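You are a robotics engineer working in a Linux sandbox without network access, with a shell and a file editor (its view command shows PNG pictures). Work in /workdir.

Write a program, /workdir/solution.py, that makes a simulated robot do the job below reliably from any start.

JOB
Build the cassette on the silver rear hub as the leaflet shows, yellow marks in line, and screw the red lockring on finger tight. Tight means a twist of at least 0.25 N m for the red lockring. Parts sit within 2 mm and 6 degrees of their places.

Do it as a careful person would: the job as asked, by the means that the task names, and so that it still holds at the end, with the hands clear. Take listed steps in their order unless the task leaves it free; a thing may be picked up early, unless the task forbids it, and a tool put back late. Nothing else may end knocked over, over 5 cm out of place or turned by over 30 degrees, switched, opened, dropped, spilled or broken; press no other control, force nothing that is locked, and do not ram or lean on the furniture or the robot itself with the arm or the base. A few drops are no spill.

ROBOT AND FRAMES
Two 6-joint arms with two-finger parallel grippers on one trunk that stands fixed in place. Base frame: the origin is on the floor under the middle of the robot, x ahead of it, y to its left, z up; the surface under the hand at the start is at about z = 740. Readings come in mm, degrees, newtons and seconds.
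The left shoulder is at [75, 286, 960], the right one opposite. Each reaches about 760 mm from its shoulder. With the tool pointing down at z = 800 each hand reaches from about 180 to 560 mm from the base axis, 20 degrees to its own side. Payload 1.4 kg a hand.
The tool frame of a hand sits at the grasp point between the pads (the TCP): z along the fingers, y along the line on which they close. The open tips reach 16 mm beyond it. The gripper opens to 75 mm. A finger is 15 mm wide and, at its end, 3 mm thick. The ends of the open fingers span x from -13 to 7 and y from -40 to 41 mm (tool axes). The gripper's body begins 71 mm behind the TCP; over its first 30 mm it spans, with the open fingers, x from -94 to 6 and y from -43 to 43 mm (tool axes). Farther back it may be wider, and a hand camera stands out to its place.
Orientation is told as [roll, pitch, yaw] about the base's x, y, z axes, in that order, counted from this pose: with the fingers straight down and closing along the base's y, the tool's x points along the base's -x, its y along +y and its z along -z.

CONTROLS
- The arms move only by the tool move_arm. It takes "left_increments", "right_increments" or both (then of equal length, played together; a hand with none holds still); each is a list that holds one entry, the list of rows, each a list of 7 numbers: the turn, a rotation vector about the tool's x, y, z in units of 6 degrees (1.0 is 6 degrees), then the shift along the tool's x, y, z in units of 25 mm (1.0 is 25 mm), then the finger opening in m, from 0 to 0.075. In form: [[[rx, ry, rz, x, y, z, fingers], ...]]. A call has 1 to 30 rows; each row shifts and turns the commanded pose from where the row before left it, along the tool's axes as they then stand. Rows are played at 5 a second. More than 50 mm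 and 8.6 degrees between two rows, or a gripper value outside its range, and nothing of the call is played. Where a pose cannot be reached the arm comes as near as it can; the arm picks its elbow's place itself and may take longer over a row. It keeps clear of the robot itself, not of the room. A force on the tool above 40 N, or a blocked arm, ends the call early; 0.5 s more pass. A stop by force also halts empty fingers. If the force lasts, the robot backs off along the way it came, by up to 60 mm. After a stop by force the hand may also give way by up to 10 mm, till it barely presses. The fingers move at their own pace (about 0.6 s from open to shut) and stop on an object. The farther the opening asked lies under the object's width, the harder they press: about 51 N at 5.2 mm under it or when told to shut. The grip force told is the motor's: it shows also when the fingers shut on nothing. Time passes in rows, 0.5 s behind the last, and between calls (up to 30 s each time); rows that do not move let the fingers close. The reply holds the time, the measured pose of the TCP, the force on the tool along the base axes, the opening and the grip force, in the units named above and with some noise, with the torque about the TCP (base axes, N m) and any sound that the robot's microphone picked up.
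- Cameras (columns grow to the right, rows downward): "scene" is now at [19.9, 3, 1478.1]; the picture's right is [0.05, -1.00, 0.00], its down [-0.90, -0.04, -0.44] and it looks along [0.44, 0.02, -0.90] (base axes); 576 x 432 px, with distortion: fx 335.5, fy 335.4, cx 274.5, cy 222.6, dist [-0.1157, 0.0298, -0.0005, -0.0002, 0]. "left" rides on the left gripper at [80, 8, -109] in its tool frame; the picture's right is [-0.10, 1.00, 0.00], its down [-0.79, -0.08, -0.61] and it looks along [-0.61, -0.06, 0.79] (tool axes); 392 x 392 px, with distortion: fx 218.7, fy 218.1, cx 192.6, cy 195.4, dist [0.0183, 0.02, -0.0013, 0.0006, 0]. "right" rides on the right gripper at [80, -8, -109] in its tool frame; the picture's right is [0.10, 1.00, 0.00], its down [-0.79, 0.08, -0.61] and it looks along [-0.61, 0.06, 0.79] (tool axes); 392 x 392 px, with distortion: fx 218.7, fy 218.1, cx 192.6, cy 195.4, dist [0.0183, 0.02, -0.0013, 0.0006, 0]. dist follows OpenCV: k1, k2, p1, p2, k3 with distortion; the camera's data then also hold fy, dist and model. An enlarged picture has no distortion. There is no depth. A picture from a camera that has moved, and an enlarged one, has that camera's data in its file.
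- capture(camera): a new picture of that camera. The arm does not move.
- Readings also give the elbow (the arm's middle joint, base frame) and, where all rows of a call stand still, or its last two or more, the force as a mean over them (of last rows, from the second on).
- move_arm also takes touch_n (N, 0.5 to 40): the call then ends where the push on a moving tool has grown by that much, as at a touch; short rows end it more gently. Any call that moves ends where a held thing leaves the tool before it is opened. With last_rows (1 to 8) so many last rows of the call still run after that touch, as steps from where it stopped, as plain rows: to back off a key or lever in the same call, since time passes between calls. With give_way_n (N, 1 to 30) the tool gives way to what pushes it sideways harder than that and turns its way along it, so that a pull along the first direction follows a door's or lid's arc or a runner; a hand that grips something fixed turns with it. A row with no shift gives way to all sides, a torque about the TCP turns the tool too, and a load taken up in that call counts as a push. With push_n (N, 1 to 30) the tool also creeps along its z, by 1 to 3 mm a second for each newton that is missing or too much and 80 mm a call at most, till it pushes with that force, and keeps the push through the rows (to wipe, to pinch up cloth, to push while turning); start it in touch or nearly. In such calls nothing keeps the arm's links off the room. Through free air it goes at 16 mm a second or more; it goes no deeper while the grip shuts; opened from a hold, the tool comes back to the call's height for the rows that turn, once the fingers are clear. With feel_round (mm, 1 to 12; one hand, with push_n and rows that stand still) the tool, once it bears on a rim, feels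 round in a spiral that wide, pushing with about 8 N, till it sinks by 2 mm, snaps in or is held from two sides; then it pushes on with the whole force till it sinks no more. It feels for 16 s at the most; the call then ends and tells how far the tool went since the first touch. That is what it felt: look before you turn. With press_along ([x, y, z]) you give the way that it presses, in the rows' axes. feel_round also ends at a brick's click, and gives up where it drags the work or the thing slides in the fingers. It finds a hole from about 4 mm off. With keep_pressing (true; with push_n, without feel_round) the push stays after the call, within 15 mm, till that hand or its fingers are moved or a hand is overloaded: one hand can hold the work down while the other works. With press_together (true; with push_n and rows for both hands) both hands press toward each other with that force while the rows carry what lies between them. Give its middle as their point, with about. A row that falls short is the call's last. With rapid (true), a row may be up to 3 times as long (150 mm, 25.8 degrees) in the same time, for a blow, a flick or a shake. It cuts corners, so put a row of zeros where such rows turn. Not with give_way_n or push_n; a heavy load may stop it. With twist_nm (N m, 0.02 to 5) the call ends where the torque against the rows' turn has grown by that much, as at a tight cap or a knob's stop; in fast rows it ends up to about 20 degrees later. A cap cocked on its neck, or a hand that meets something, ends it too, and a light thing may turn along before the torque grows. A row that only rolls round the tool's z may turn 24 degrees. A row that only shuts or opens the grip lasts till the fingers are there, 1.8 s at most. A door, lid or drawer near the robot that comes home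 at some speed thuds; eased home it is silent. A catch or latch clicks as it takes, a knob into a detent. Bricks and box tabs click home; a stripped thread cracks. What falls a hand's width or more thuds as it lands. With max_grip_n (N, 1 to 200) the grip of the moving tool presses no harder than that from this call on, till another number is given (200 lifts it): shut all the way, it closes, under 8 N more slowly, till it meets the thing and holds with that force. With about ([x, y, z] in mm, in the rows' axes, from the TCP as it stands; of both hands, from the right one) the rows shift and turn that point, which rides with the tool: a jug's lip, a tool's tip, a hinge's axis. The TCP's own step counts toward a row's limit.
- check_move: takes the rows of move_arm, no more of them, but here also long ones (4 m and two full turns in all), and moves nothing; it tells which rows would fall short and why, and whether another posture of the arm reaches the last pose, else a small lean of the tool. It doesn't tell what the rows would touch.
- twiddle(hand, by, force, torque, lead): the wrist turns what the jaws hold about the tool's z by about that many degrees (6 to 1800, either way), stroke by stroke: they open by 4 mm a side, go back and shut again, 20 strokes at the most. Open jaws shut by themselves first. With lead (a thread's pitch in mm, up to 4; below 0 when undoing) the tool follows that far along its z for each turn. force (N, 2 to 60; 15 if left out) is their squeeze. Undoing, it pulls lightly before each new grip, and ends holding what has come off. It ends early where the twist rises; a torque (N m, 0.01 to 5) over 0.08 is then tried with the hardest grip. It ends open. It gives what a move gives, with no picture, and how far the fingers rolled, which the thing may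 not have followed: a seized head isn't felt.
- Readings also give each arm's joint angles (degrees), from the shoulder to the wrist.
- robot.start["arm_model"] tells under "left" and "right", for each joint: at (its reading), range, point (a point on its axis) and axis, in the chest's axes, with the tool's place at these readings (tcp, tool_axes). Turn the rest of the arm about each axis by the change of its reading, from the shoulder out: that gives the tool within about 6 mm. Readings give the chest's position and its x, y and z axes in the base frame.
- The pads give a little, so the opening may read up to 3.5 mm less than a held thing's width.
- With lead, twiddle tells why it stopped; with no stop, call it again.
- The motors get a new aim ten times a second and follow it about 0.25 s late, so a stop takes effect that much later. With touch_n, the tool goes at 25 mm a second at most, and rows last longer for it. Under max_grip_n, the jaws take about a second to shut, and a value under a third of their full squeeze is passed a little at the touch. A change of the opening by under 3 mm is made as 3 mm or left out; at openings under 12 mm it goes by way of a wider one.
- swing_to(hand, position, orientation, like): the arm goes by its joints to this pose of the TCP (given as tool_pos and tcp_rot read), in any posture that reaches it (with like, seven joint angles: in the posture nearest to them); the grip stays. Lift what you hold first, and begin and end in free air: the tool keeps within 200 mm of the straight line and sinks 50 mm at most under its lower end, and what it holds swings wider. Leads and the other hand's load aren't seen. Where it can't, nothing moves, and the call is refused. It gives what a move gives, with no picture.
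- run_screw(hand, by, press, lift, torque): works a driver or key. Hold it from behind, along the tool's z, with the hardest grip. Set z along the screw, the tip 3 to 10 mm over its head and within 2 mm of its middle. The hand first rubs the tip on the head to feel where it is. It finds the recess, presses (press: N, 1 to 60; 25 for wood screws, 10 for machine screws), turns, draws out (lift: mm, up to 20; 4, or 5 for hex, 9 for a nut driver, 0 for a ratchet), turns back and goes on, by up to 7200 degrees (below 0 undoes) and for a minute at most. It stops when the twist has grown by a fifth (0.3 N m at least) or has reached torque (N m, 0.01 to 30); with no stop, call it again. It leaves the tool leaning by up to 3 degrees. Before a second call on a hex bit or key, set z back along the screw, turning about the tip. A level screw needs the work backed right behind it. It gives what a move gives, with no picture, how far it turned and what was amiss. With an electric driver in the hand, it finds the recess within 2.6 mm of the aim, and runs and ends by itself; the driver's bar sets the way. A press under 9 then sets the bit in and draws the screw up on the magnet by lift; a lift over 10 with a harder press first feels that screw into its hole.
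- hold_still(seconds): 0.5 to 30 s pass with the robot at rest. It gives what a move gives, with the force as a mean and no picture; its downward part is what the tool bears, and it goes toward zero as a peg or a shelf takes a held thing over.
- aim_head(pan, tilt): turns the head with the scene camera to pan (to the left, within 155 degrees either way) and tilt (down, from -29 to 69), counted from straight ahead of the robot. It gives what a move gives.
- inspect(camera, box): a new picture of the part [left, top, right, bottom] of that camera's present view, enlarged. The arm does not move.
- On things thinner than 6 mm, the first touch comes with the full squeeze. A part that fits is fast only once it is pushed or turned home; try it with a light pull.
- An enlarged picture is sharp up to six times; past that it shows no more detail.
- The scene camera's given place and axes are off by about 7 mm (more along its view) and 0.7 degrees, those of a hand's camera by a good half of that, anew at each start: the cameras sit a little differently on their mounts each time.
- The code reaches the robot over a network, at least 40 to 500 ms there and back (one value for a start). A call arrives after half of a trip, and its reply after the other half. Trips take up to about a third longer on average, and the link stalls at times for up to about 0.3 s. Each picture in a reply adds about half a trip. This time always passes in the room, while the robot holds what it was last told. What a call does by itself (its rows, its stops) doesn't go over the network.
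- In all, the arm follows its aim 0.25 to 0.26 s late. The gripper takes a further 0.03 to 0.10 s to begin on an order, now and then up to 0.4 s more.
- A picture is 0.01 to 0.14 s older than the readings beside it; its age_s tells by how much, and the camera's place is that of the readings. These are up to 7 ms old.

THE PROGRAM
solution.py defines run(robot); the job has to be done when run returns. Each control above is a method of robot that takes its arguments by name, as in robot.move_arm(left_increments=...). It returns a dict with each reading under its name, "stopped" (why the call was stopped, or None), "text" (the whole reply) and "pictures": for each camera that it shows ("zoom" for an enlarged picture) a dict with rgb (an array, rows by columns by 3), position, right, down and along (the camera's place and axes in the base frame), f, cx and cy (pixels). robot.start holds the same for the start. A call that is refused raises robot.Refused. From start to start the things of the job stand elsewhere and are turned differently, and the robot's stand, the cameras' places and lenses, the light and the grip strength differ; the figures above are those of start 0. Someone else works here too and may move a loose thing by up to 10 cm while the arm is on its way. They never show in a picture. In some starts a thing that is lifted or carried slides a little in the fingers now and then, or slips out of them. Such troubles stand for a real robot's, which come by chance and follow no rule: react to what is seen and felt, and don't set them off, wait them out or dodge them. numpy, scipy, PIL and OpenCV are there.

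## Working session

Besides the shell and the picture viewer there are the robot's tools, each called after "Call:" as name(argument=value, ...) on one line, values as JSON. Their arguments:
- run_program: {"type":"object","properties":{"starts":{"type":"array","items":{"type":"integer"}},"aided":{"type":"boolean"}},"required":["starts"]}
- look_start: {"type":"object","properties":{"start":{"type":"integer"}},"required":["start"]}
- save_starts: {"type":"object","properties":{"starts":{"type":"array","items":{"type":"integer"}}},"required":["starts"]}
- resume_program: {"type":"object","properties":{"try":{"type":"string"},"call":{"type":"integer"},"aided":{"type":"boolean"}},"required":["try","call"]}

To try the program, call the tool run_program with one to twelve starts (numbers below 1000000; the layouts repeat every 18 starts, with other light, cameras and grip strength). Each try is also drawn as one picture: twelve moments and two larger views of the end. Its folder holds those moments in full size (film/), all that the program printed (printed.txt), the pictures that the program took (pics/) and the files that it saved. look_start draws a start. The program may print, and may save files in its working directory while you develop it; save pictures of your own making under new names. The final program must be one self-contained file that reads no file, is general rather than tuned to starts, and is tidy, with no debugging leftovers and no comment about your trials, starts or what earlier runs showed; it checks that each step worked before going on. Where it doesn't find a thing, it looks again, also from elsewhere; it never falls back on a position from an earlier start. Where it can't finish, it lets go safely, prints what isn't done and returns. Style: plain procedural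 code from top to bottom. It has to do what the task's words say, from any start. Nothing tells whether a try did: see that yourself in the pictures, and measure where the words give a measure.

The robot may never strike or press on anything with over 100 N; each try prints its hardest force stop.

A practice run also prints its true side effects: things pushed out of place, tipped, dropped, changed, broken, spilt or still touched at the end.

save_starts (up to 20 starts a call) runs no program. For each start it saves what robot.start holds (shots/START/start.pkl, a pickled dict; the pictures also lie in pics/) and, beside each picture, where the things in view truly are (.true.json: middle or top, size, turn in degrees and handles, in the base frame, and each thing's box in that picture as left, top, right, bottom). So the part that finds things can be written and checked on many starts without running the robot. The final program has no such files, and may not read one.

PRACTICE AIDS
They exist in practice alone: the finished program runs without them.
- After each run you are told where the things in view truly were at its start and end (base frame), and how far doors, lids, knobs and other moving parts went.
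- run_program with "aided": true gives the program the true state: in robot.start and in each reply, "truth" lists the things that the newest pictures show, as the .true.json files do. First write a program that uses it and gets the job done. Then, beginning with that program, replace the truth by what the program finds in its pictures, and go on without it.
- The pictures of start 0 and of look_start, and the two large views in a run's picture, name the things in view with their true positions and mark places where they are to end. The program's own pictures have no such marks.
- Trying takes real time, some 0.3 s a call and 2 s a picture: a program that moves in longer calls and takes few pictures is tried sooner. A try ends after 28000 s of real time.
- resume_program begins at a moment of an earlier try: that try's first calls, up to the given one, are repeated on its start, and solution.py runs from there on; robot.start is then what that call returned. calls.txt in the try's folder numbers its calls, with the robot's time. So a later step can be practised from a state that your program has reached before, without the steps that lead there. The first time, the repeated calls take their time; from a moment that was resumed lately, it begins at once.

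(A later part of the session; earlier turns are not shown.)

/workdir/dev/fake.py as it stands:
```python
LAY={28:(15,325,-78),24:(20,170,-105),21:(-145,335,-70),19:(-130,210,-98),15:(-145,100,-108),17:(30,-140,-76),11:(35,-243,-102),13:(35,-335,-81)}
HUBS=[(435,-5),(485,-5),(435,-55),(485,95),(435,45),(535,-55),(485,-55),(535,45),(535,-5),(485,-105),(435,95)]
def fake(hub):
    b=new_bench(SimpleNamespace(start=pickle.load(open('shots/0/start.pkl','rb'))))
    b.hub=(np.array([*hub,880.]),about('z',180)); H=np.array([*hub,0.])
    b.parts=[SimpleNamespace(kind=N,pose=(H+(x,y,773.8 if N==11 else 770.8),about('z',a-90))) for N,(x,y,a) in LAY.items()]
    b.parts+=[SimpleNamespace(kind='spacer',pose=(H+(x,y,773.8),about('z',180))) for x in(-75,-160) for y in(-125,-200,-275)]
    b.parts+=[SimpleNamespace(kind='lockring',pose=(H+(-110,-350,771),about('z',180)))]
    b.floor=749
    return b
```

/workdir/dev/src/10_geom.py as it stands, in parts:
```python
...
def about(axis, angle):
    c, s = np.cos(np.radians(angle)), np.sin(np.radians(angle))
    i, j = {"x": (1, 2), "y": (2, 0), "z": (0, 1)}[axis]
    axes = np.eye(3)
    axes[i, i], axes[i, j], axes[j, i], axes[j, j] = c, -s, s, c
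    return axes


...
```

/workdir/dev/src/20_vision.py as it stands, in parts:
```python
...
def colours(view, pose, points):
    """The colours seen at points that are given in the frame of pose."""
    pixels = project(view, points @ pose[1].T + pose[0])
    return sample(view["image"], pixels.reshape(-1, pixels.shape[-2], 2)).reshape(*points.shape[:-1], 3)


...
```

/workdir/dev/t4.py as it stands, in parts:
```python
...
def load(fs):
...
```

```bash
cd /workdir; cat dev/src/85_placing* dev/src/88_lockring* dev/src/90_job*
```

```text
# ---------------------------------------------------------------- putting a part on the hub

HELD_SHARE = 0.35
STRADDLE = 39.0


def hub_middle(bench):
    return bench.hub[0] - 14 * UP


def hub_radius(bench):
    return 62 if bench.stack else 45


def sight_hub(bench):
    """Fit the hub anew in the scene camera."""
    outline = hub_outline(bench.stack)
    view = look(bench, "scene", hub_middle(bench), hub_radius(bench))
    pose, share = locate([view], outline, bench.hub, [3, 3, 3, 0.3, 0.3, 3], 6)
    note("hub scene", view, [(outline, pose)], share, difference(pose, bench.hub))
    if share < SURE_SHARE:
        raise Trouble("the hub is not where it was")
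    bench.hub = pose


def bearings_from_hub(bench, hand, span):
    """Look at the hub with the hand's camera and correct the hand's true pose by it. Gives the view."""
    outline = hub_outline(bench.stack)
    view = look(bench, hand.name, hub_middle(bench), hub_radius(bench) + span)
    if hand.held:
        by_hand = view["hidden"]
        by_part = hidden_by_part(hand.held.kind, compose(true_pose(hand), hand.held.grip), view["pose"][0])
        view["hidden"] = lambda points: by_hand(points) | by_part(points)
    seen, share = locate([view], outline, bench.hub, *leeway(span), spin=min(span / 4, 5))
    note("hub hand", view, [(outline, seen)], share, difference(seen, bench.hub))
    if share < SURE_SHARE:
        raise Trouble(f"the {hand.name} hand's camera can't make out the hub")
    take_bearings(hand, seen, bench.hub)
    eye = eye_of(bench, hand.name)
    return {**view, "pose": eye, "hidden": hidden_by_hands(bench, eye[0])}


def sight_held(bench, hand, span):
    """Find the held part near the hub, and so its place in the hand."""
    kind = hand.held.kind
    views = [] if is_pinched(kind) else [bearings_from_hub(bench, hand, span)]
    guess = compose(true_pose(hand), hand.held.grip)
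    views += [look(bench, camera, guess[0], radius_of(kind) + span + 8) for camera in ("scene", OTHER[hand.name])]
    seen, share = fit_part(views, kind, guess, *leeway(span), any_turn=span > 10)
    note("held", views, [(part_outline(kind), seen)], share, difference(seen, guess))
    if share < HELD_SHARE or not is_gripping(hand, kind):
        raise Trouble(f"the {name_of(kind)} can't be made out in the hand")
    hand.held.grip = relative(true_pose(hand), seen)
    note("on hub", *held_on_hub(bench, hand))


def over_hub(bench, hand, height, yaw=0.0):
    """The tool's pose that holds the part in line with the hub, its underside this high over the freehub."""
    part = (height + height_of(hand.held.kind)) * UP, hand.held.grasp.tip @ about("z", yaw)
    return compose(compose(bench.hub, part), inverse(hand.held.grip))


def held_on_hub(bench, hand):
    """Where the held part's underside is in the hub's frame, and how far it is turned out of line."""
    place, axes = relative(bench.hub, compose(true_pose(hand), hand.held.grip))
    return place - height_of(hand.held.kind) * axes[:, 2], turn_vector(hand.held.grasp.tip.T @ axes)


def line_up(bench, hand):
    """Bring the held part in line with the hub, just over the freehub."""
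    for _ in range(6):
        settle(bench, hand, over_hub(bench, hand, 3))
        sight_held(bench, hand, 3)
        place, rotation = held_on_hub(bench, hand)
        if norm(place[:2]) < 0.9 and norm(rotation[:2]) < 1.5 and (abs(rotation[2]) < 0.7 or hand.held.kind not in SPROCKETS):
            return


def lower(bench, hand, start, end, step=0.6, circling=0.0, twisting=0.0, aside=(0, 0, 0)):
    """Lower the held part with a tremble, circling and twisting that much, with the aim that far aside.
    Gives the place it has got to in the hub's frame."""
    def aim_at(height, yaw=0.0, shift=0.0):
        return reading_for(hand, shifted(over_hub(bench, hand, height, yaw), bench.hub[1] @ aside + shift))

    heights = np.linspace(start, end, max(int(abs(start - end) / step), 18 if circling else 6))
    aims = [aim_at(height, twisting * np.sin(0.7 * row), polar(circling, 47 * row)) for row, height in enumerate(heights)]
    play(bench, hand, trembling(hand, aims + [aim_at(end)] * 4, [1.4] * len(aims) + [1.2, 1.0, 0.8, 0]))
    note("lower", end, *held_on_hub(bench, hand), hand.force)
    return held_on_hub(bench, hand)[0]


def slide_on(bench, hand):
    """Work the held part onto the splines and down to where it can be let go. Tells whether it went on.
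    A part that bears on the freehub's rim skates aside as the arm gives, so the aim is set against that."""
    goal = release_height(bench, hand.held.kind)
    entered = max(goal, -3.0)
    place, aside = lower(bench, hand, 3, -8), np.zeros(3)
    for circling, twisting in ((1.0, 1.0), (1.5, 1.5), (2.5, 2.5)):
        if place[2] > entered:
            aside -= place * [1, 1, 0]
            place = lower(bench, hand, -8, -8, circling=circling, twisting=twisting, aside=aside)
    if place[2] < entered and (goal < -6 or aside.any()):
        lower(bench, hand, -8, min(goal - 0.5, -8), 1.2)
    sight_held(bench, hand, 3)
    place, _ = held_on_hub(bench, hand)
    return place[2] < -1.9 and norm(place[:2]) < 1.6


def let_go(bench, hand, way_out):
    """Open the fingers and draw them away from the part. Under a pinched one they have only the room that the stack leaves."""
    kind, hand.held = hand.held.kind, None
    opening = min(FULL_OPENING, 2 * radius_of(kind) + 12)
    play(bench, hand, [], (8.0 if bench.stack else PINCH_OPENING) if is_pinched(kind) else opening, rest=3)
    aims = [shifted(hand.aim, share * way_out) for share in np.linspace(0.15, 1, 10) ** 1.5]
    play(bench, hand, trembling(hand, aims, np.linspace(1.3, 0, 10)), rest=1)


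def sight_on_hub(bench, kind, cameras):
    """Find a part that has been let go on the freehub. Gives its pose, and whether it lies flat on the stack."""
    level = stack_top(bench.stack) + height_of(kind)
    views = [look(bench, camera, bench.hub[0] + (level + 3) * UP, radius_of(kind) + 16) for camera in cameras]
    fits = []
    for rise in np.arange(0, 3 - level, 3.0).tolist() or [0]:
        outline = on_hub_outline(kind, level + rise)
        for tip in [np.zeros(3), *polar(9, np.arange(0, 360, 45))]:
            guess = compose(bench.hub, ((level + rise) * UP, turn(tip)))
            fits.append(refine(views, outline, guess, [1, 1, 4, 4, 4, 3]))
        if max(share for _, share in fits) > 0.7:
            break
    seen, share = max(fits, key=lambda fit: fit[1])
    place, axes = relative(bench.hub, seen)
    note("seated", views, [(outline, seen)], share, place - level * UP, turn_vector(axes))
    if share < HELD_SHARE:
        raise Trouble(f"the {name_of(kind)} can't be made out on the hub")
    return seen, abs(place[2] - level) < 1.8 and tilt_of(axes) < 3


def press_flat(bench, hand, part):
    """Press a part that has stuck on the splines down onto the stack, with a fingertip on each side of the freehub."""
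    def straddling(axes, height):
        return bench.hub[0] + height * UP - axes @ [7, 0, 16], axes

    posts, choices = obstacles(bench), []
    high, seat = relative(bench.hub, part.pose)[0][2] + 4, stack_top(bench.stack) + height_of(part.kind)
    for azimuth, lean in product(range(0, 360, 10), range(5, 46, 5)):
        axes = leaning(azimuth, lean)
        found = postures_for(hand, [straddling(axes, height) for height in (seat, seat - 20, 30)])
        if found and gap_to_posts(arm_balls(hand, found[0][0], STRADDLE)[BODY], posts) > 8:
            choices.append((100 * abs(axes[:, 1] @ part.pose[1][:, 2]) + 0.5 * min(found[1], 12) - 0.1 * lean, axes, found[0]))
    if not choices:
        raise Trouble(f"the {hand.name} hand can't press the {name_of(part.kind)} down")
    _, axes, postures = max(choices, key=lambda choice: choice[0])
    go_and_watch(bench, bench.hands[OTHER[hand.name]], postures)
    travel(bench, hand, straddling(axes, 30), STRADDLE)
    sight_part(bench, hand, part, 12)
    close_in(bench, hand, part, straddling(axes, max(high + 6, 4)), 1.5)
    heights = np.r_[np.arange(max(high + 6, 4), seat - 20, -2.0), np.full(6, seat - 20)]
    play(bench, hand, trembling(hand, [reading_for(hand, straddling(axes, height)) for height in heights], 1.2))
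    glide(bench, hand, straddling(axes, 30))


def see_seated(bench, hand, kind):
    """See that the part lies flat on the stack, and press it down where it doesn't."""
    watcher = bench.hands[OTHER[hand.name]]
    for presses_left in (3, 2, 1, 0):
        pose, seated = sight_on_hub(bench, kind, ("scene", watcher.name))
        if seated:
            return
        if presses_left:
            press_flat(bench, hand, SimpleNamespace(kind=kind, pose=pose))
    raise Trouble(f"the {name_of(kind)} doesn't lie flat on the stack")


def carry_to_hub(bench, hand):
    travel(bench, hand, over_hub(bench, hand, 36))
    sight_held(bench, hand, 20)
    settle(bench, hand, over_hub(bench, hand, 19), trust=0.8)
    sight_held(bench, hand, 4)


def put_on_splines(bench, hand):
    """Slide the held sprocket or spacer onto the freehub, let it go, and see that it is seated."""
    kind = hand.held.kind
    for _ in range(3):
        line_up(bench, hand)
        if slide_on(bench, hand):
            let_go(bench, hand, bench.hub[1] @ hand.held.grasp.way_out)
            return see_seated(bench, hand, kind)
    raise Trouble(f"the {name_of(kind)} doesn't go onto the splines")
# ---------------------------------------------------------------- screwing the lockring on
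# The arms can't stand upright over the hub, so a leaning hand turns the ring in strokes round the hub's axis.

THREAD_PITCH = 1.0
TIGHTENING_TWIST = 0.6
STROKE_STEP = 5
STROKE_OPENING = 58.0


def seated_ring_top(bench):
    return stack_top(LEAFLET_ORDER[:-1]) + rim_height_of("lockring")


def start_thread(bench, hand):
    """Set the held lockring on the freehub and turn it in under a light push, as far as the arm allows."""
    line_up(bench, hand)
    lower(bench, hand, 3, -3)
    aims = []
    for angle in range(4, 61, 4):
        pose = over_hub(bench, hand, -3, -angle)
        if room_of(posture_for(hand, pose)) < 5:
            break
        aims.append(reading_for(hand, pose))
    play(bench, hand, aims, rest=1, twist_nm=TIGHTENING_TWIST)
    sight_held(bench, hand, 3)
    place, rotation = held_on_hub(bench, hand)
    if norm(place[:2]) > 1.6 or place[2] > 4 or norm(rotation[:2]) > 4:
        raise Trouble("the lockring doesn't sit on its thread")
    let_go(bench, hand, 45 * UP)


def ring_grasp(bench, top, azimuth, lean):
    return compose((bench.hub[0] + top * bench.hub[1][:, 2], np.eye(3)), rim_grasp("lockring", azimuth, lean))


def plan_strokes(bench):
    """The hand, its lean and its azimuths, clockwise, for a long stroke that has room."""
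    posts, plans = obstacles(bench), []
    for hand, lean in product(bench.hands.values(), range(10, 46, 5)):
        azimuths, rooms = list(range(180, -180, -STROKE_STEP)), []
        for azimuth in azimuths:
            joints = posture_for(hand, ring_grasp(bench, seated_ring_top(bench) + 5, azimuth, lean))
            free = gap_to_posts(arm_balls(hand, joints, STROKE_OPENING)[BODY], posts) > 15
            rooms.append(room_of(joints) * free)
        for first, count in product(range(len(azimuths) - 26), range(6, 27)):
            if min(rooms[first:first + count]) > 5:
                score = count + 0.5 * min(rooms[first], 16) - 0.15 * lean
                plans.append((score, hand, lean, azimuths[first:first + count]))
    if not plans:
        raise Trouble("neither hand has room to turn the lockring")
    return max(plans, key=lambda plan: plan[0])[1:]


def sight_ring(bench, hand, top, span):
    """Correct the hand's true pose by the cassette, and give the height of the lockring's top over the freehub."""
    view = bearings_from_hub(bench, hand, span)
    guess = compose(bench.hub, (top * UP, np.eye(3)))
    seen, share = fit_part([view], "lockring", guess, [0.5, 0.5, 3, 0.5, 0.5, 0.5], 3)
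    note("ring", view, [(part_outline("lockring"), seen)], share, relative(bench.hub, seen)[0])
    if share < SURE_SHARE:
        raise Trouble("the lockring can't be made out on the hub")
    return relative(bench.hub, seen)[0][2]


def stroke(bench, hand, top, lean, azimuths):
    """Take hold of the ring, turn it, and swing back. Gives how far it turned, and whether the twist stopped it."""
    spare = np.clip(top - seated_ring_top(bench), 0, 3) / 2
    start = ring_grasp(bench, top - spare, azimuths[0], lean)
    for _ in range(8):
        settle(bench, hand, start)
        if (np.abs(true_pose(hand)[0] - start[0]) < [2.5, 2.5, 0.9 + spare]).all():
            break
    play(bench, hand, [], 0.0, rest=3, max_grip_n=200)
    reached, resisted = 0, False
    note("ring grip", hand.width, true_pose(hand)[0] - start[0])
    correction = joints_for(hand.side, reading_for(hand, start)) - posture_for(hand, start)

    def aim_at(azimuth, rise):
        return pose_at(hand.side, posture_for(hand, ring_grasp(bench, top - spare + rise, azimuth, lean)) + correction)

    if is_gripping(hand, "lockring"):
        sinking = [aim_at(azimuth, THREAD_PITCH * (azimuth - azimuths[0]) / 360 - 0.5) for azimuth in azimuths[1:]]
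        resisted = play(bench, hand, sinking, twist_nm=TIGHTENING_TWIST) and is_gripping(hand, "lockring")
        reached = int(np.argmin([norm(turn_vector(aim_at(a, 0)[1].T @ hand.read[1])) for a in azimuths]))
        note("stroke", reached * STROKE_STEP, resisted, hand.width, hand.force, hand.torque * 100)
    play(bench, hand, [hand.aim] * 3 + [aim_at(azimuth, 4) for azimuth in azimuths[reached::-1]], STROKE_OPENING)
    return reached * STROKE_STEP, resisted


def screw_down(bench):
    """Turn the lockring till it is down on the cassette and two strokes running have met the tightening twist."""
    hand, lean, azimuths = plan_strokes(bench)
    note("strokes", hand.name, lean, azimuths[0], azimuths[-1])
    top = stack_top(LEAFLET_ORDER) + 1
    park(bench, bench.hands[OTHER[hand.name]])
    travel(bench, hand, ring_grasp(bench, top + 30, azimuths[0], lean), STROKE_OPENING)
    top = sight_ring(bench, hand, top, 15)
    glide(bench, hand, ring_grasp(bench, top + 8, azimuths[0], lean))
    top = lowest = sight_ring(bench, hand, top, 4)
    idle = stops = 0
    while idle < 10:
        turned_by, resisted = stroke(bench, hand, top, lean, azimuths)
        top = sight_ring(bench, hand, top, 4)
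        stops = stops + 1 if resisted and top < seated_ring_top(bench) + 1.2 else 0
        if stops >= 2 and turned_by < 30:
            glide(bench, hand, shifted(true_pose(hand), 40 * UP))
            return
        idle, lowest = (0, top) if top < lowest - 0.6 else (idle + 1, lowest)
    raise Trouble("the lockring doesn't draw down tight")
# ---------------------------------------------------------------- the job

HEAD_POSES = ((0, 62), (-14, 56), (14, 56))
TRIES = 5


def holding_hand(bench):
    return next((hand for hand in bench.hands.values() if hand.held), None)


def stand_back(bench):
    """Take both hands, with what they still hold, out of the scene camera's way."""
    for hand in sorted(bench.hands.values(), key=lambda hand: norm(hand.read[0] - (bench.hub or hand.read)[0])):
        if hand.held and not is_gripping(hand, hand.held.kind):
            hand.held = None
        if hand.held and norm(held_on_hub(bench, hand)[0][:2]) < 30:
            glide(bench, hand, over_hub(bench, hand, 35))
        park(bench, hand)


def survey(bench):
    """Find the hub and the parts that aren't on it or in a hand, turning the head if any is missing."""
    kinds = LEAFLET_ORDER[len(bench.stack) + bool(holding_hand(bench)):]
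    for pan, tilt in HEAD_POSES:
        aim_head(bench, pan, tilt)
        parts, plan = find_parts(bench, kinds)
        hub = find_hub(bench, plan)
        if hub and len(parts) == len(kinds):
            break
    if not hub:
        raise Trouble("the hub can't be found")
    levels = [part.pose[0][2] for part in parts if part.kind in SPROCKETS]
    if bench.hub is None and levels:
        bench.floor = np.median(levels) - 22
    bench.hub, bench.parts = hub, parts
    for part in parts:
        if part.kind not in SPROCKETS:
            part.pose = part.pose[0], about("z", heading(hub[1]))
    note("survey", len(parts), hub[0], heading(hub[1]), bench.floor)


def watch_hub(bench, hand, postures):
    go_and_watch(bench, hand, postures)
    sight_hub(bench)
    bearings_from_hub(bench, hand, 20 if hand.sightings else 50)
    bearings_from_hub(bench, hand, 4)


def put_on(bench, kind):
    """Fetch a part of this kind, unless a hand holds it already, and put it on the hub."""
    hand = holding_hand(bench)
    if hand:
        watch_hub(bench, bench.hands[OTHER[hand.name]], hand.held.grasp.postures[:4])
    else:
        parts = [part for part in bench.parts if part.kind == kind]
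        if not parts:
            raise Trouble(f"the {name_of(kind)} can't be found")
        part = min(parts, key=lambda part: norm(part.pose[0] - bench.hub[0]))
        grasp = plan_grasp(bench, part)
        hand = grasp.hand
        note("PART", kind, hand.name, grasp.info, tilt_of(grasp.tip))
        watch_hub(bench, bench.hands[OTHER[hand.name]], grasp.postures)
        pick(bench, part, grasp)
    carry_to_hub(bench, hand)
    if kind == "lockring":
        start_thread(bench, hand)
    else:
        put_on_splines(bench, hand)
    bench.stack.append(kind)


def work_through(bench):
    """Do the leaflet's steps in their order. After any trouble stand back, look again and go on from there."""
    failures = 0
    while True:
        checkpoint(bench, f"{len(bench.stack)}_{failures}")  # note
        try:
            if failures or bench.hub is None:
                stand_back(bench)
                survey(bench)
            for hand in bench.hands.values():
                if not hand.sightings:
                    other = bench.hands[OTHER[hand.name]]
                    watch_hub(bench, hand, [joints_for(other.side, other.read)])
            if len(bench.stack) == len(LEAFLET_ORDER):
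                return screw_down(bench)
            put_on(bench, LEAFLET_ORDER[len(bench.stack)])
            failures = 0
        except Trouble as trouble:
            failures += 1
            note("TROUBLE", trouble)
            truth(bench, "")  # note
            if failures == TRIES:
                raise
            print(f"Looking again, because {trouble}.")


def run(robot):
    bench = new_bench(robot)
    try:
        stand_back(bench)
        for hand in bench.hands.values():
            calibrate_camera(bench, hand)
        work_through(bench)
        print("The cassette is built and the lockring is tight.")
    except Trouble as trouble:
        print(f"Not finished: {trouble}.")
    stand_back(bench)
```

```bash
cd /workdir; cat dev/mk.sh dev/full.py dev/res.py dev/harness.py dev/ed.py dev/log.sh dev/stat.py dev/dv.py dev/show.py dev/around.sh; ls runs | tail -15; ls dev
```

```text
#!/bin/bash
# mk.sh experiment.py [checkpoint file]
cd /workdir; for f in dev/src/*.py; do cat $f; echo; echo; done > solution.py; cat dev/harness.py dev/steps.py $1 >> solution.py
if [ -n "$2" ]; then echo "STATE='$(cat $2)'" >> solution.py; fi; python3 -m py_compile solution.py
TRIES=2
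def run(robot):
    bench,x=restore(robot)
    try: work_through(bench); print('done')
    except Trouble as t: print('Not finished',t)
    stand_back(bench)
import pickle,time,base64,zlib,os
np.set_printoptions(precision=1,suppress=True,linewidth=200)
DEV=SimpleNamespace(n=0,calls=0,clock=0,save=True,log=open('log.txt','w'),texts=open('texts.txt','w'))
def fmt(v):
    return f'{v:.2f}' if isinstance(v,(float,np.floating)) else str(v)
def note(tag,*a):
    if a and isinstance(a[0],(dict,list)):
        views,items=a[:2]; a=a[2:]; name=tag
        for view in views if isinstance(views,list) else [views]:
            DEV.n+=1; tag=f'{name} #{DEV.n}'
            os.makedirs('fit',exist_ok=True)
            im=((view['image']/255.)**.7*255).astype(np.uint8); im=cv2.resize(im,None,fx=1.5,fy=1.5,interpolation=cv2.INTER_CUBIC)
            for outline,pose in items:
                P,u,n,w=projected_edges(view,outline,pose)
                if len(P):
                    o,s=nearest_edges(view,u,n,1.5)
                    for p,b,c in zip(u,o,s): cv2.circle(im,tuple(int(round((v+.5)*12-4)) for v in p),7,(0,255,0) if abs(b)<.8 and c>.3 else (255,0,0),-1,cv2.LINE_AA,3)
            cv2.putText(im,tag,(5,18),0,.6,(255,255,0),2); cv2.imwrite(f'fit_{DEV.n:03d}.jpg',im[...,::-1])
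            pickle.dump(({k:v for k,v in view.items() if k not in('image','edge maps','hidden')},view['image'].astype(np.uint8),[p for _,p in items]),open(f'fit_{DEV.n:03d}.pkl','wb'))
    print(f'[{DEV.calls} {DEV.clock:.0f}s]',tag,*map(fmt,a),file=DEV.log,flush=True)
class Counting:
    def __init__(s,r): s.r=r; s.start=r.start; s.Refused=r.Refused
    def __getattr__(s,k):
        def f(**kw):
            r=getattr(s.r,k)(**kw); DEV.calls+=1; DEV.clock=r.get('clock',DEV.clock); DEV.last=r
            if r.get('stopped'): note('STOPPED',r['stopped'])
            if k=='move_arm':
                t=r['text']; i=t.find('clock'); h=' '.join(t[:i].split())
                j=[l for l in t[i:].split('\n') if l.strip() and not l.startswith(('clock','left_','right_','chest','head'))]
                print(DEV.calls,h,j,file=DEV.texts,flush=True)
            return r
        return f
def checkpoint(bench,name,**extra):
    robot,bench.robot=bench.robot,None; L=bench.lenses
    bench.lenses={k:{**v,'image':np.zeros(v['image'].shape,np.uint8)} for k,v in L.items()}
    open(f'cp_{name}.txt','w').write(base64.b64encode(zlib.compress(pickle.dumps((bench,extra,DEV.calls)))).decode())
    bench.robot,bench.lenses=robot,L; note('CHECKPOINT',name,DEV.calls)
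def restore(robot):
    bench,extra,DEV.calls=pickle.loads(zlib.decompress(base64.b64decode(STATE))); bench.robot=Counting(robot)
    bench.stack=[k[0] if isinstance(k,tuple) else k for k in bench.stack]
    return bench,SimpleNamespace(**extra)
def snap(bench,cam,centre,radius,tag='snap'):
    note(tag,look(bench,cam,centre,radius),[])
_stp=learn_true_pose
def learn_true_pose(hand,pose):
    _stp(hand,pose)
    with open('pairs.txt','a') as f: print(hand.side,int(hand.held is not None),DEV.calls,*np.r_[hand.read[0],turn_vector(hand.read[1]),pose[0],turn_vector(pose[1])].round(3),file=f)
def truth(bench,*names):
    r=bench.robot.capture(camera='scene')
    for t in r.get('truth',[]):
        if any(n in str(t.get('name',t)) for n in names): note('TRUTH',str({k:v for k,v in t.items() if k not in('box','size','handles')}))
def sub(p,a,b):
    p='/workdir/dev/'+p; s=open(p).read(); assert s.count(a)==1,(p,s.count(a),a); open(p,'w').write(s.replace(a,b))
def redef(p,name,new):
    import re
    p='/workdir/dev/'+p; s=open(p).read()
    m=re.search(r'^def '+name+r'\(.*?(?=^\S|\Z)',s.replace('\ndef '+name+'(','\ndef '+name+'('),re.S|re.M) if 0 else None
    i=s.index('def '+name+'(') if s.startswith('def '+name+'(') else s.index('\ndef '+name+'(')+1
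    m=re.compile(r'\n(?=[^\s])').search(s,i); j=m.start()+1 if m else len(s)
    tail='\n\n\n' if m else '\n'
    open(p,'w').write(s[:i]+(new.strip('\n')+tail if new.strip() else '')+s[j:])
#!/bin/bash
# log.sh run [pattern to drop]
R=$(ls -d /workdir/runs/$1* | head -1); cat $R/log.txt | grep -Ev "${2:-zzzz}" | sed 's/  */ /g;s/\[ /[/g;s/ \]/]/g'; tail -2 $R/printed.txt
import sys,glob,re,numpy as np
np.set_printoptions(precision=1,suppress=True,linewidth=200)
def vecs(l): return [np.array(v.split(),float) for v in re.findall(r'\[([-\d. e+]+)\]',l[l.index(']')+1:])]
for R in sorted(glob.glob(f'/workdir/runs/{sys.argv[1]}*')):
    out=[];kind=None;mins={};first=False;L=0
    for l in open(R+'/log.txt'):
        w=l.split()
        if len(w)<3: continue
        if w[2]=='PART': kind=w[3]; first=True; L=0
        m=re.search(r'\] (held|sight|hub hand|hub scene|seated|ring) #(\d+) ([\d.]+)',l)
        if m:
            k,n,s=m.group(1),m.group(2),float(m.group(3))
            if s<mins.get(k,(9,))[0]: mins[k]=(s,n)
            if k=='held':
                d=vecs(l)[0]
                lim=(16,6) if first and kind in('28','24','21','19') else (3,3)
                if np.linalg.norm(d[:3])>lim[0] or np.linalg.norm(d[3:5 if kind in('spacer','lockring') else 6])>lim[1]: out.append(f'{kind}#{n}{"f"*first}{d}')
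                first=False
            if k=='seated':
                a,b=vecs(l)
                if abs(a[2])>1.5 or np.linalg.norm(b[:2])>2.5: out.append(f'SEAT {kind}#{n} {a[2]} {b[:2]}')
        if w[2]=='lower' and w[3]=='-8':
            L+=1
            if L>3: out.append(f'L{kind}')
    print(R[-7:],' '.join(f'{k} {s}#{n}' for k,(s,n) in mins.items())); print('    ',re.sub(r' +',' ','; '.join(out)))
import sys,glob,json,pickle,time
sys.path.insert(0,'/workdir/dev')
for f in sorted(glob.glob('/workdir/dev/src/*.py')): exec(compile(open(f).read(),f,'exec'))
from plot import panel,grid
from PIL import Image
np.set_printoptions(precision=2,suppress=True,linewidth=180)
def loadpic(f):
    p=json.load(open(f.replace('.png','.json')))
    p={k:(np.array(v) if isinstance(v,list) else v) for k,v in p.items()}
    p['rgb']=np.array(Image.open(f).convert('RGB')); return p
def loadview(f):
    p=loadpic(f); return make_view(p,camera_pose(p))
def overlay(view,items,sc=1.5,gam=.7,rad=6):
    im=cv2.resize(((view['image']/255.)**gam*255).astype(np.uint8),None,fx=sc,fy=sc,interpolation=cv2.INTER_CUBIC)
    for outline,pose in items:
        P,u,n,w=projected_edges(view,outline,pose)
        if not len(P): continue
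        o,s=nearest_edges(view,u,n,1.5)
        for a,b,c in zip(u,o,s):
            cv2.circle(im,tuple(int(round((v+.5)*sc*8-4)) for v in a),rad,(0,255,0) if abs(b)<.8 and c>.3 else (255,0,0),-1,cv2.LINE_AA,3)
    return im
def fit_shape(views,poses,make,th,free,slack,reaches=(3,2,1.5,1.5)):
    """alternate: linearised joint fit of shape and poses"""
    th=dict(th); poses=list(poses)
    for reach in reaches:
        rows=[];nv=len(views);nf=len(free)
        for j,(v,p) in enumerate(zip(views,poses)):
            eye=(v['pose'][0]-p[0])@p[1]; E=make(th)(eye)
            X=E[:,:3]@p[1].T+p[0]; u=project(v,X); t=project(v,X+.01*E[:,3:6]@p[1].T)-u; n=unit(t[:,::-1]*[1,-1]+1e-12)
            ok=in_picture(v,u,3)&(E[:,6]>0)
            o,s=nearest_edges(v,u,n,reach)
            pull=np.column_stack([((project(v,X+d)-u)*n).sum(1)*100 for d in np.eye(3)*.01])
            J=np.zeros((len(X),nf+6*nv)); J[:,nf+6*j:nf+6*j+6]=np.c_[pull,np.radians(np.cross(X-p[0],pull))]
            for k,key in enumerate(free):
                t2=dict(th);t2[key]+=1e-6; E2=make(t2)(eye)
                J[:,k]=(((E2[:,:3]-E[:,:3])@p[1].T)*pull).sum(1)*1e6
            rows.append(np.c_[J,o,s*E[:,6]][ok])
        A=np.vstack(rows);J,o,w=A[:,:-2],A[:,-2],A[:,-1];x=np.zeros(J.shape[1])
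        K=np.diag(np.r_[np.ones(nf)*.3,np.tile(1/np.array(slack,float)**2,nv)])
        for sp in np.geomspace(reach,.4,8):
            W=J.T*(w/(1+((o-J@x)/sp)**2)**1.5); x=np.linalg.solve(W@J+K,W@o)
        for k,key in enumerate(free): th[key]=float(th[key]+x[k])
        poses=[(p[0]+x[nf+6*j:][:3],turn(x[nf+6*j+3:][:3])@p[1]) for j,p in enumerate(poses)]
    print({k:round(v,2) for k,v in th.items()},'share',round(float((w*(abs(o-J@x)<.8)).sum()/w.sum()),2))
    return th,poses
def loadfit(run,n):
    R=sorted(glob.glob(f'/workdir/runs/{run}*'))[0]
    v,im,poses=pickle.load(open(f'{R}/fit_{n:03d}.pkl','rb')); v['image']=im.astype(np.float32); v['hidden']=None; return v,poses[0] if poses else None
def loadcp(run,name):
    import zlib,base64
    R=sorted(glob.glob(f'/workdir/runs/{run}*'))[0]
    return pickle.loads(zlib.decompress(base64.b64decode(open(f'{R}/cp_{name}.txt').read())))[0]
def note(*a): pass
import sys,glob,cv2,numpy as np
sys.path.insert(0,'/workdir/dev')
from plot import grid
# show.py run cols n|run:n ...
def rd(R): return sorted(glob.glob(f'/workdir/runs/{R}*'))[0]
cols=int(sys.argv[2]); ims=[]
for n in sys.argv[3:]:
    R,n=n.split(':') if ':' in n else (sys.argv[1],n)
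    im=cv2.imread(f'{rd(R)}/fit_{int(n):03d}.jpg')[...,::-1].copy()
    if im.shape[1]>700: lab=im[:24,:250].copy(); im=im[32:620,138:726].copy(); im[:24,:250]=lab
    s=min(500,1500//cols); ims.append(cv2.resize(im,(s,s),interpolation=cv2.INTER_AREA))
grid(ims,cols)
#!/bin/bash
# around.sh run pattern before after
/workdir/dev/log.sh $1 'found|TRUTH|hub scene' | grep -B${3:-12} -A${4:-3} -E "${2:-TROUBLE}" | cut -c1-130
028_start13
029_start13
030_start13
031_start0
032_start0
033_start18
033_start20
033_start21
033_start22
033_start23
033_start25
033_start26
033_start27
033_start31
033_start33
around.sh
base.py
dv.py
e1.py
e10.py
e11.py
e12.py
e2.py
e3.py
e4.py
e5.py
e6.py
e7.py
e8.py
e9.py
ed.py
fake.py
full.py
harness.py
kin.py
log.sh
meas.py
mk.sh
mont.py
mot0.py
pairs.py
plans.py
plot.py
res.py
show.py
src
src_v1
stat.py
steps.py
t1.py
t2.py
t3.py
t4.py
t5.py
t6.py
t7.py
t8.py
vis0.py
x1.py
```

View /workdir/start0/pics/000_scene.png

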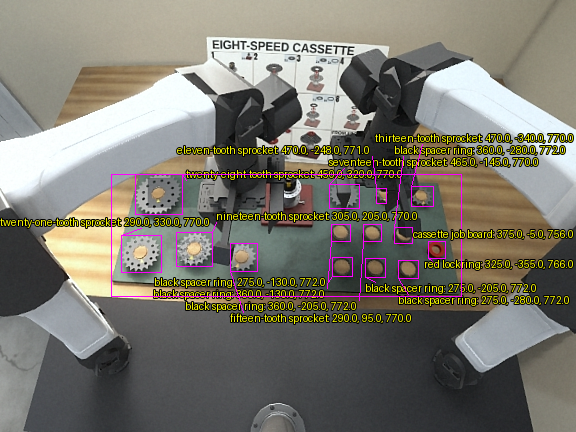

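```bash
cd /workdir; cat dev/t7.py; echo ------; cat dev/t8.py; echo -----; cat dev/steps.py | head -30; dev/around.sh 033_start18 TROUBLE 14 2 | head -40
```

```text
exec(open('dev/dv.py').read()); exec(open('dev/fake.py').read())
import os
data=[]
for R in sorted(glob.glob('runs/033_*')+glob.glob('runs/027_*')):
    b=loadcp(R[5:],'1_0'); fs=sorted(glob.glob(R+'/pics/*zoom.png'))[:45]; V=[]
    for f in fs:
        j=json.load(open(f.replace('.png','.json')))
        if j['position'][2]>1400: V.append((f,j))
    parts=b.parts+[SimpleNamespace(kind=28,pose=(b.hub[0]+(15,325,-110),np.eye(3)))]
    for p in parts:
        if p.kind not in SPROCKETS: continue
        best=None
        for f,j in V:
            d=(p.pose[0]-j['position']); u=np.array([d@j['right'],d@j['down']])/(d@j['along'])*j['f']+[j['cx'],j['cy']]
            e=norm(u-[288,216])
            if j['f']>1200 and e<80 and (best is None or e<best[0]): best=(e,f)
        if best is None: print('none',R,p.kind); continue
        v=loadview(best[1]); g=(p.pose[0],about('z',LAY[p.kind][2]-90))
        pose,sh=locate([v],part_outline(p.kind),g,[20,20,5,1,1,2],12,5)
        v.pop('edge maps',0); v['image']=v['image'].astype(np.uint8); data.append((R[-7:],p.kind,v,pose,sh))
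pickle.dump(data,open('/tmp/marks.pkl','wb')); print(len(data),np.sort([d[4] for d in data])[:12])
------
exec(open('dev/dv.py').read())
data=pickle.load(open('/tmp/marks.pkl','rb')); ims=[]
for R,k,v,pose,sh in data:
    if R in('start21','start31','start33','start23'):
        v={**v,'image':v['image'].astype(np.float32)}
        x,y=np.meshgrid(np.linspace(12,32,100),np.linspace(-10,10,100)); P=np.stack([x,y,0*x],-1)
        im=cv2.resize(colours(v,pose,P).astype(np.uint8),(180,180)); cv2.putText(im,f'{R[-2:]} {k}',(2,14),0,.5,(255,0,0),1); ims.append(im)
grid(ims,8)
-----
_nb=new_bench
def new_bench(robot): return _nb(Counting(robot))
[343 676s] mark 0.00 2.89
[343 676s] sight #191 0.91 [0. 0.6 0.1 0.1 -0. 0.1]
[343 676s] close_in [-1.3 0.4 -0.9 0. 0.1 -0.]
[344 681s] settled [0.7 0.5 0.7 0. -0.1 0.1]
[345 681s] mark 0.00 2.74
[345 681s] sight #192 0.91 [0. -0.8 -0.3 -0. 0. -0.1]
[345 681s] close_in [-0.6 -1. -1.3 -0. 0. -0.2]
[346 685s] settled [0.3 0.5 0. 0. -0.2 -0.]
[347 685s] mark 0.00 2.79
[347 685s] sight #193 0.92 [0.2 0.1 -0.2 0. 0. 0.]
[347 685s] close_in [-0. -0.4 -0.4 -0.1 0.2 0.]
[348 690s] settled [0.7 0.5 1. -0. -0. -0.1]
[349 690s] mark 0.00 2.38
[349 690s] sight #194 0.25 [-0.2 -0. 0.4 0.3 -0.2 -1.3]
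[349 690s] TROUBLE the 17-tooth sprocket is not where it was
[350 690s] CHECKPOINT 8_1 350
[352 699s] settled [-0.7 0.8 -1.5 0.3 0.2 0.]
--
[388 757s] mark 0.00 2.42
[388 757s] sight #203 0.91 [-0.5 0.8 -0. -0. -0. 0.1]
[388 757s] close_in [0.1 1.3 0.1 -0. -0.3 0.]
[389 761s] settled [1.5 -0.2 0.3 0. -0.2 -0.]
[390 761s] mark 0.00 2.41
[390 761s] sight #204 0.89 [0.6 -0.8 -0.3 0.1 0. -0.1]
[390 761s] close_in [-1.1 -0.6 -1. -0. 0.1 -0.1]
[391 765s] settled [0.7 -0.3 -0. 0. -0.1 0.1]
[392 765s] mark 0.00 2.42
[392 765s] sight #205 0.91 [-0.2 0.6 0.2 -0. -0. -0.1]
[392 765s] close_in [-0.9 1.2 -0.2 -0.1 -0. -0.3]
[393 770s] settled [-1.3 0.7 -0.3 -0. 0. 0.5]
[394 770s] mark -127.06 0.04
[394 770s] sight #206 0.31 [1.3 -2.2 0.6 2.1 1.9 -1.6]
[394 770s] TROUBLE the 17-tooth sprocket is not where it was
[397 780s] settled [-0.4 1. -0.6 0.3 -0. 0.]
[399 790s] settled [-0.4 0.4 -0.1 0.1 -0.2 0.3]
```

```bash
cd /workdir; cat > dev/t9.py <<'E'
exec(open('dev/dv.py').read())
data=pickle.load(open('/tmp/marks.pkl','rb'))
def feats(view,teeth,pose):
    turns=np.arange(teeth)*360/teeth
    if teeth==11: rows=[(18.7,0.6,3.6),(19.6,1.0,4.8)]
    else: rows=[(20.5,0.6,3.6),(22.3,1.2,4.6),(24.0,1.8,5.4)]
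    pts=np.array([[(r,y,0) for r,w,o in rows for y in ys(w,o)] for ys in (lambda w,o:(-w,0,w),lambda w,o:(o,o+.5,o+1),lambda w,o:(-o,-o-.5,-o-1))],float)
    c=colours(view,pose,np.array([pts@about('z',t).T for t in turns])) # teeth,3,n,3
    return c
def score(c,k):
    r,g,b=np.moveaxis(c,-1,0)
    yellow=(g-b)/(r+g+b+30)*(g+10)**.5
    s=np.median(yellow+k*(g+10)**.5,axis=2)
    return s[:,0]-s[:,1:].max(1)
def old(c):
    r,g,b=np.moveaxis(c,-1,0); y=np.median(((g-b)/(r+g+b+30)*(g+10)**.5)[:,0],axis=1); return y-np.median(y)
F=[feats({**v,'image':v['image'].astype(np.float32)},k,p) for R,k,v,p,sh in data]
for name,f in [('old',old)]+[(k,lambda c,k=k:score(c,k)) for k in (0,.1,.2,.3,.5)]+[(('mix',k),lambda c,k=k:(old(c)+score(c,k))/2) for k in (.2,.4,.6)]:
    S=[f(c) for c in F]; m=np.array([s[0]-s[1:].max() for s in S]); o=np.argsort(m)[:5]
    print(name,[(data[i][0][-2:],data[i][1],round(float(S[i][0]),2),round(float(S[i][1:].max()),2)) for i in o],'max false',round(max(float(s[1:].max()) for s in S),2))
E
python3 dev/t9.py; dev/around.sh 033_start26 'TROUBLE' 14 2 | head -60
```

```text
old [('21', 21, -0.0, 0.02), ('13', 21, 0.16, 0.03), ('t0', 21, 0.64, 0.02), ('21', 19, 0.89, 0.02), ('27', 21, 0.93, 0.02)] max false 0.13
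0 [('21', 21, -0.03, 0.01), ('13', 21, 0.11, 0.02), ('t0', 21, 0.62, 0.02), ('21', 19, 0.91, 0.03), ('27', 21, 0.9, 0.02)] max false 0.11
0.1 [('21', 21, 0.04, 0.01), ('13', 21, 0.25, 0.03), ('t0', 21, 0.78, 0.01), ('21', 19, 1.1, 0.13), ('27', 21, 1.07, 0.02)] max false 0.33
0.2 [('21', 21, 0.1, 0.01), ('13', 21, 0.39, 0.03), ('t0', 21, 0.93, 0.02), ('21', 19, 1.35, 0.28), ('27', 21, 1.24, 0.02)] max false 0.55
0.3 [('21', 21, 0.16, 0.01), ('13', 21, 0.52, 0.03), ('t0', 21, 1.08, 0.02), ('21', 19, 1.6, 0.42), ('27', 21, 1.42, 0.02)] max false 0.77
0.5 [('21', 21, 0.29, 0.01), ('13', 21, 0.8, 0.04), ('21', 19, 2.05, 0.7), ('t0', 21, 1.39, 0.02), ('27', 21, 1.76, 0.02)] max false 1.22
('mix', 0.2) [('21', 21, 0.05, 0.01), ('13', 21, 0.27, 0.03), ('t0', 21, 0.79, 0.01), ('21', 19, 1.12, 0.11), ('27', 21, 1.09, 0.02)] max false 0.25
('mix', 0.4) [('21', 21, 0.11, 0.01), ('13', 21, 0.41, 0.03), ('t0', 21, 0.94, 0.01), ('21', 19, 1.35, 0.25), ('27', 21, 1.26, 0.02)] max false 0.47
('mix', 0.6) [('21', 21, 0.17, 0.01), ('13', 21, 0.55, 0.03), ('t0', 21, 1.09, 0.01), ('21', 19, 1.58, 0.39), ('27', 21, 1.43, 0.02)] max false 0.7
[744 1540s] ring #464 0.72 [-0.1 -0.2 6.3]
[745 1545s] settled [0.4 -0.4 1.2 0. -0.2 0.1]
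[746 1546s] ring grip 38.20 [0.5 -0.5 1.]
[747 1552s] stroke 125 False 38.20 [-4.1 0.7 -0.4] [1. 12. 7.]
[749 1559s] hub hand #465 0.53 [-1.3 -2.8 -0. -0. 0. -0.3]
[749 1559s] ring #466 0.72 [-0.1 -0.2 6.]
[750 1563s] settled [0. 0.9 -1.4 0.2 0.1 -0.1]
[751 1567s] settled [-0.8 -0.2 -1.8 0.1 0. -0.1]
[752 1571s] settled [-0.3 -1.1 1.6 -0.2 0. 0.]
[753 1574s] settled [0.3 -0.5 3.5 -0.1 -0.2 0.]
[754 1578s] settled [-0.8 -0.5 -1.2 -0.3 0. -0.]
[755 1582s] settled [-0.6 0.9 -0. 0.1 -0.1 0.]
[756 1583s] ring grip 37.00 [-3.4 0. 0.2]
[757 1585s] STOPPED stopped in row 3 (left hand): the held thing left the tool; the commanded pose is now the measured one
[757 1585s] TROUBLE the left arm was stopped in row 3 (left hand): the held thing left the tool; the commanded pose is now the mea
[758 1585s] CHECKPOINT 15_1 758
[760 1595s] settled [-1.2 -0.8 0.1 -0.1 0.2 0.1]
[771 1597s] survey 0 [536.5 45.4 893.3] -179.95 759.38
[771 1597s] strokes left 40 30 -95
[773 1608s] hub hand #467 0.60 [-0.6 -2.1 0.7 0. 0. -0.3]
[773 1608s] ring #468 0.32 [0.1 0.1 10.4]
[773 1608s] TROUBLE the lockring can't be made out on the hub
[776 1620s] settled [-0.1 -0.5 1.1 0.3 -0.1 -0.3]
Looking again, because the left arm was stopped in row 3 (left hand): the held thing left the tool; the commanded pose is now the 
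```

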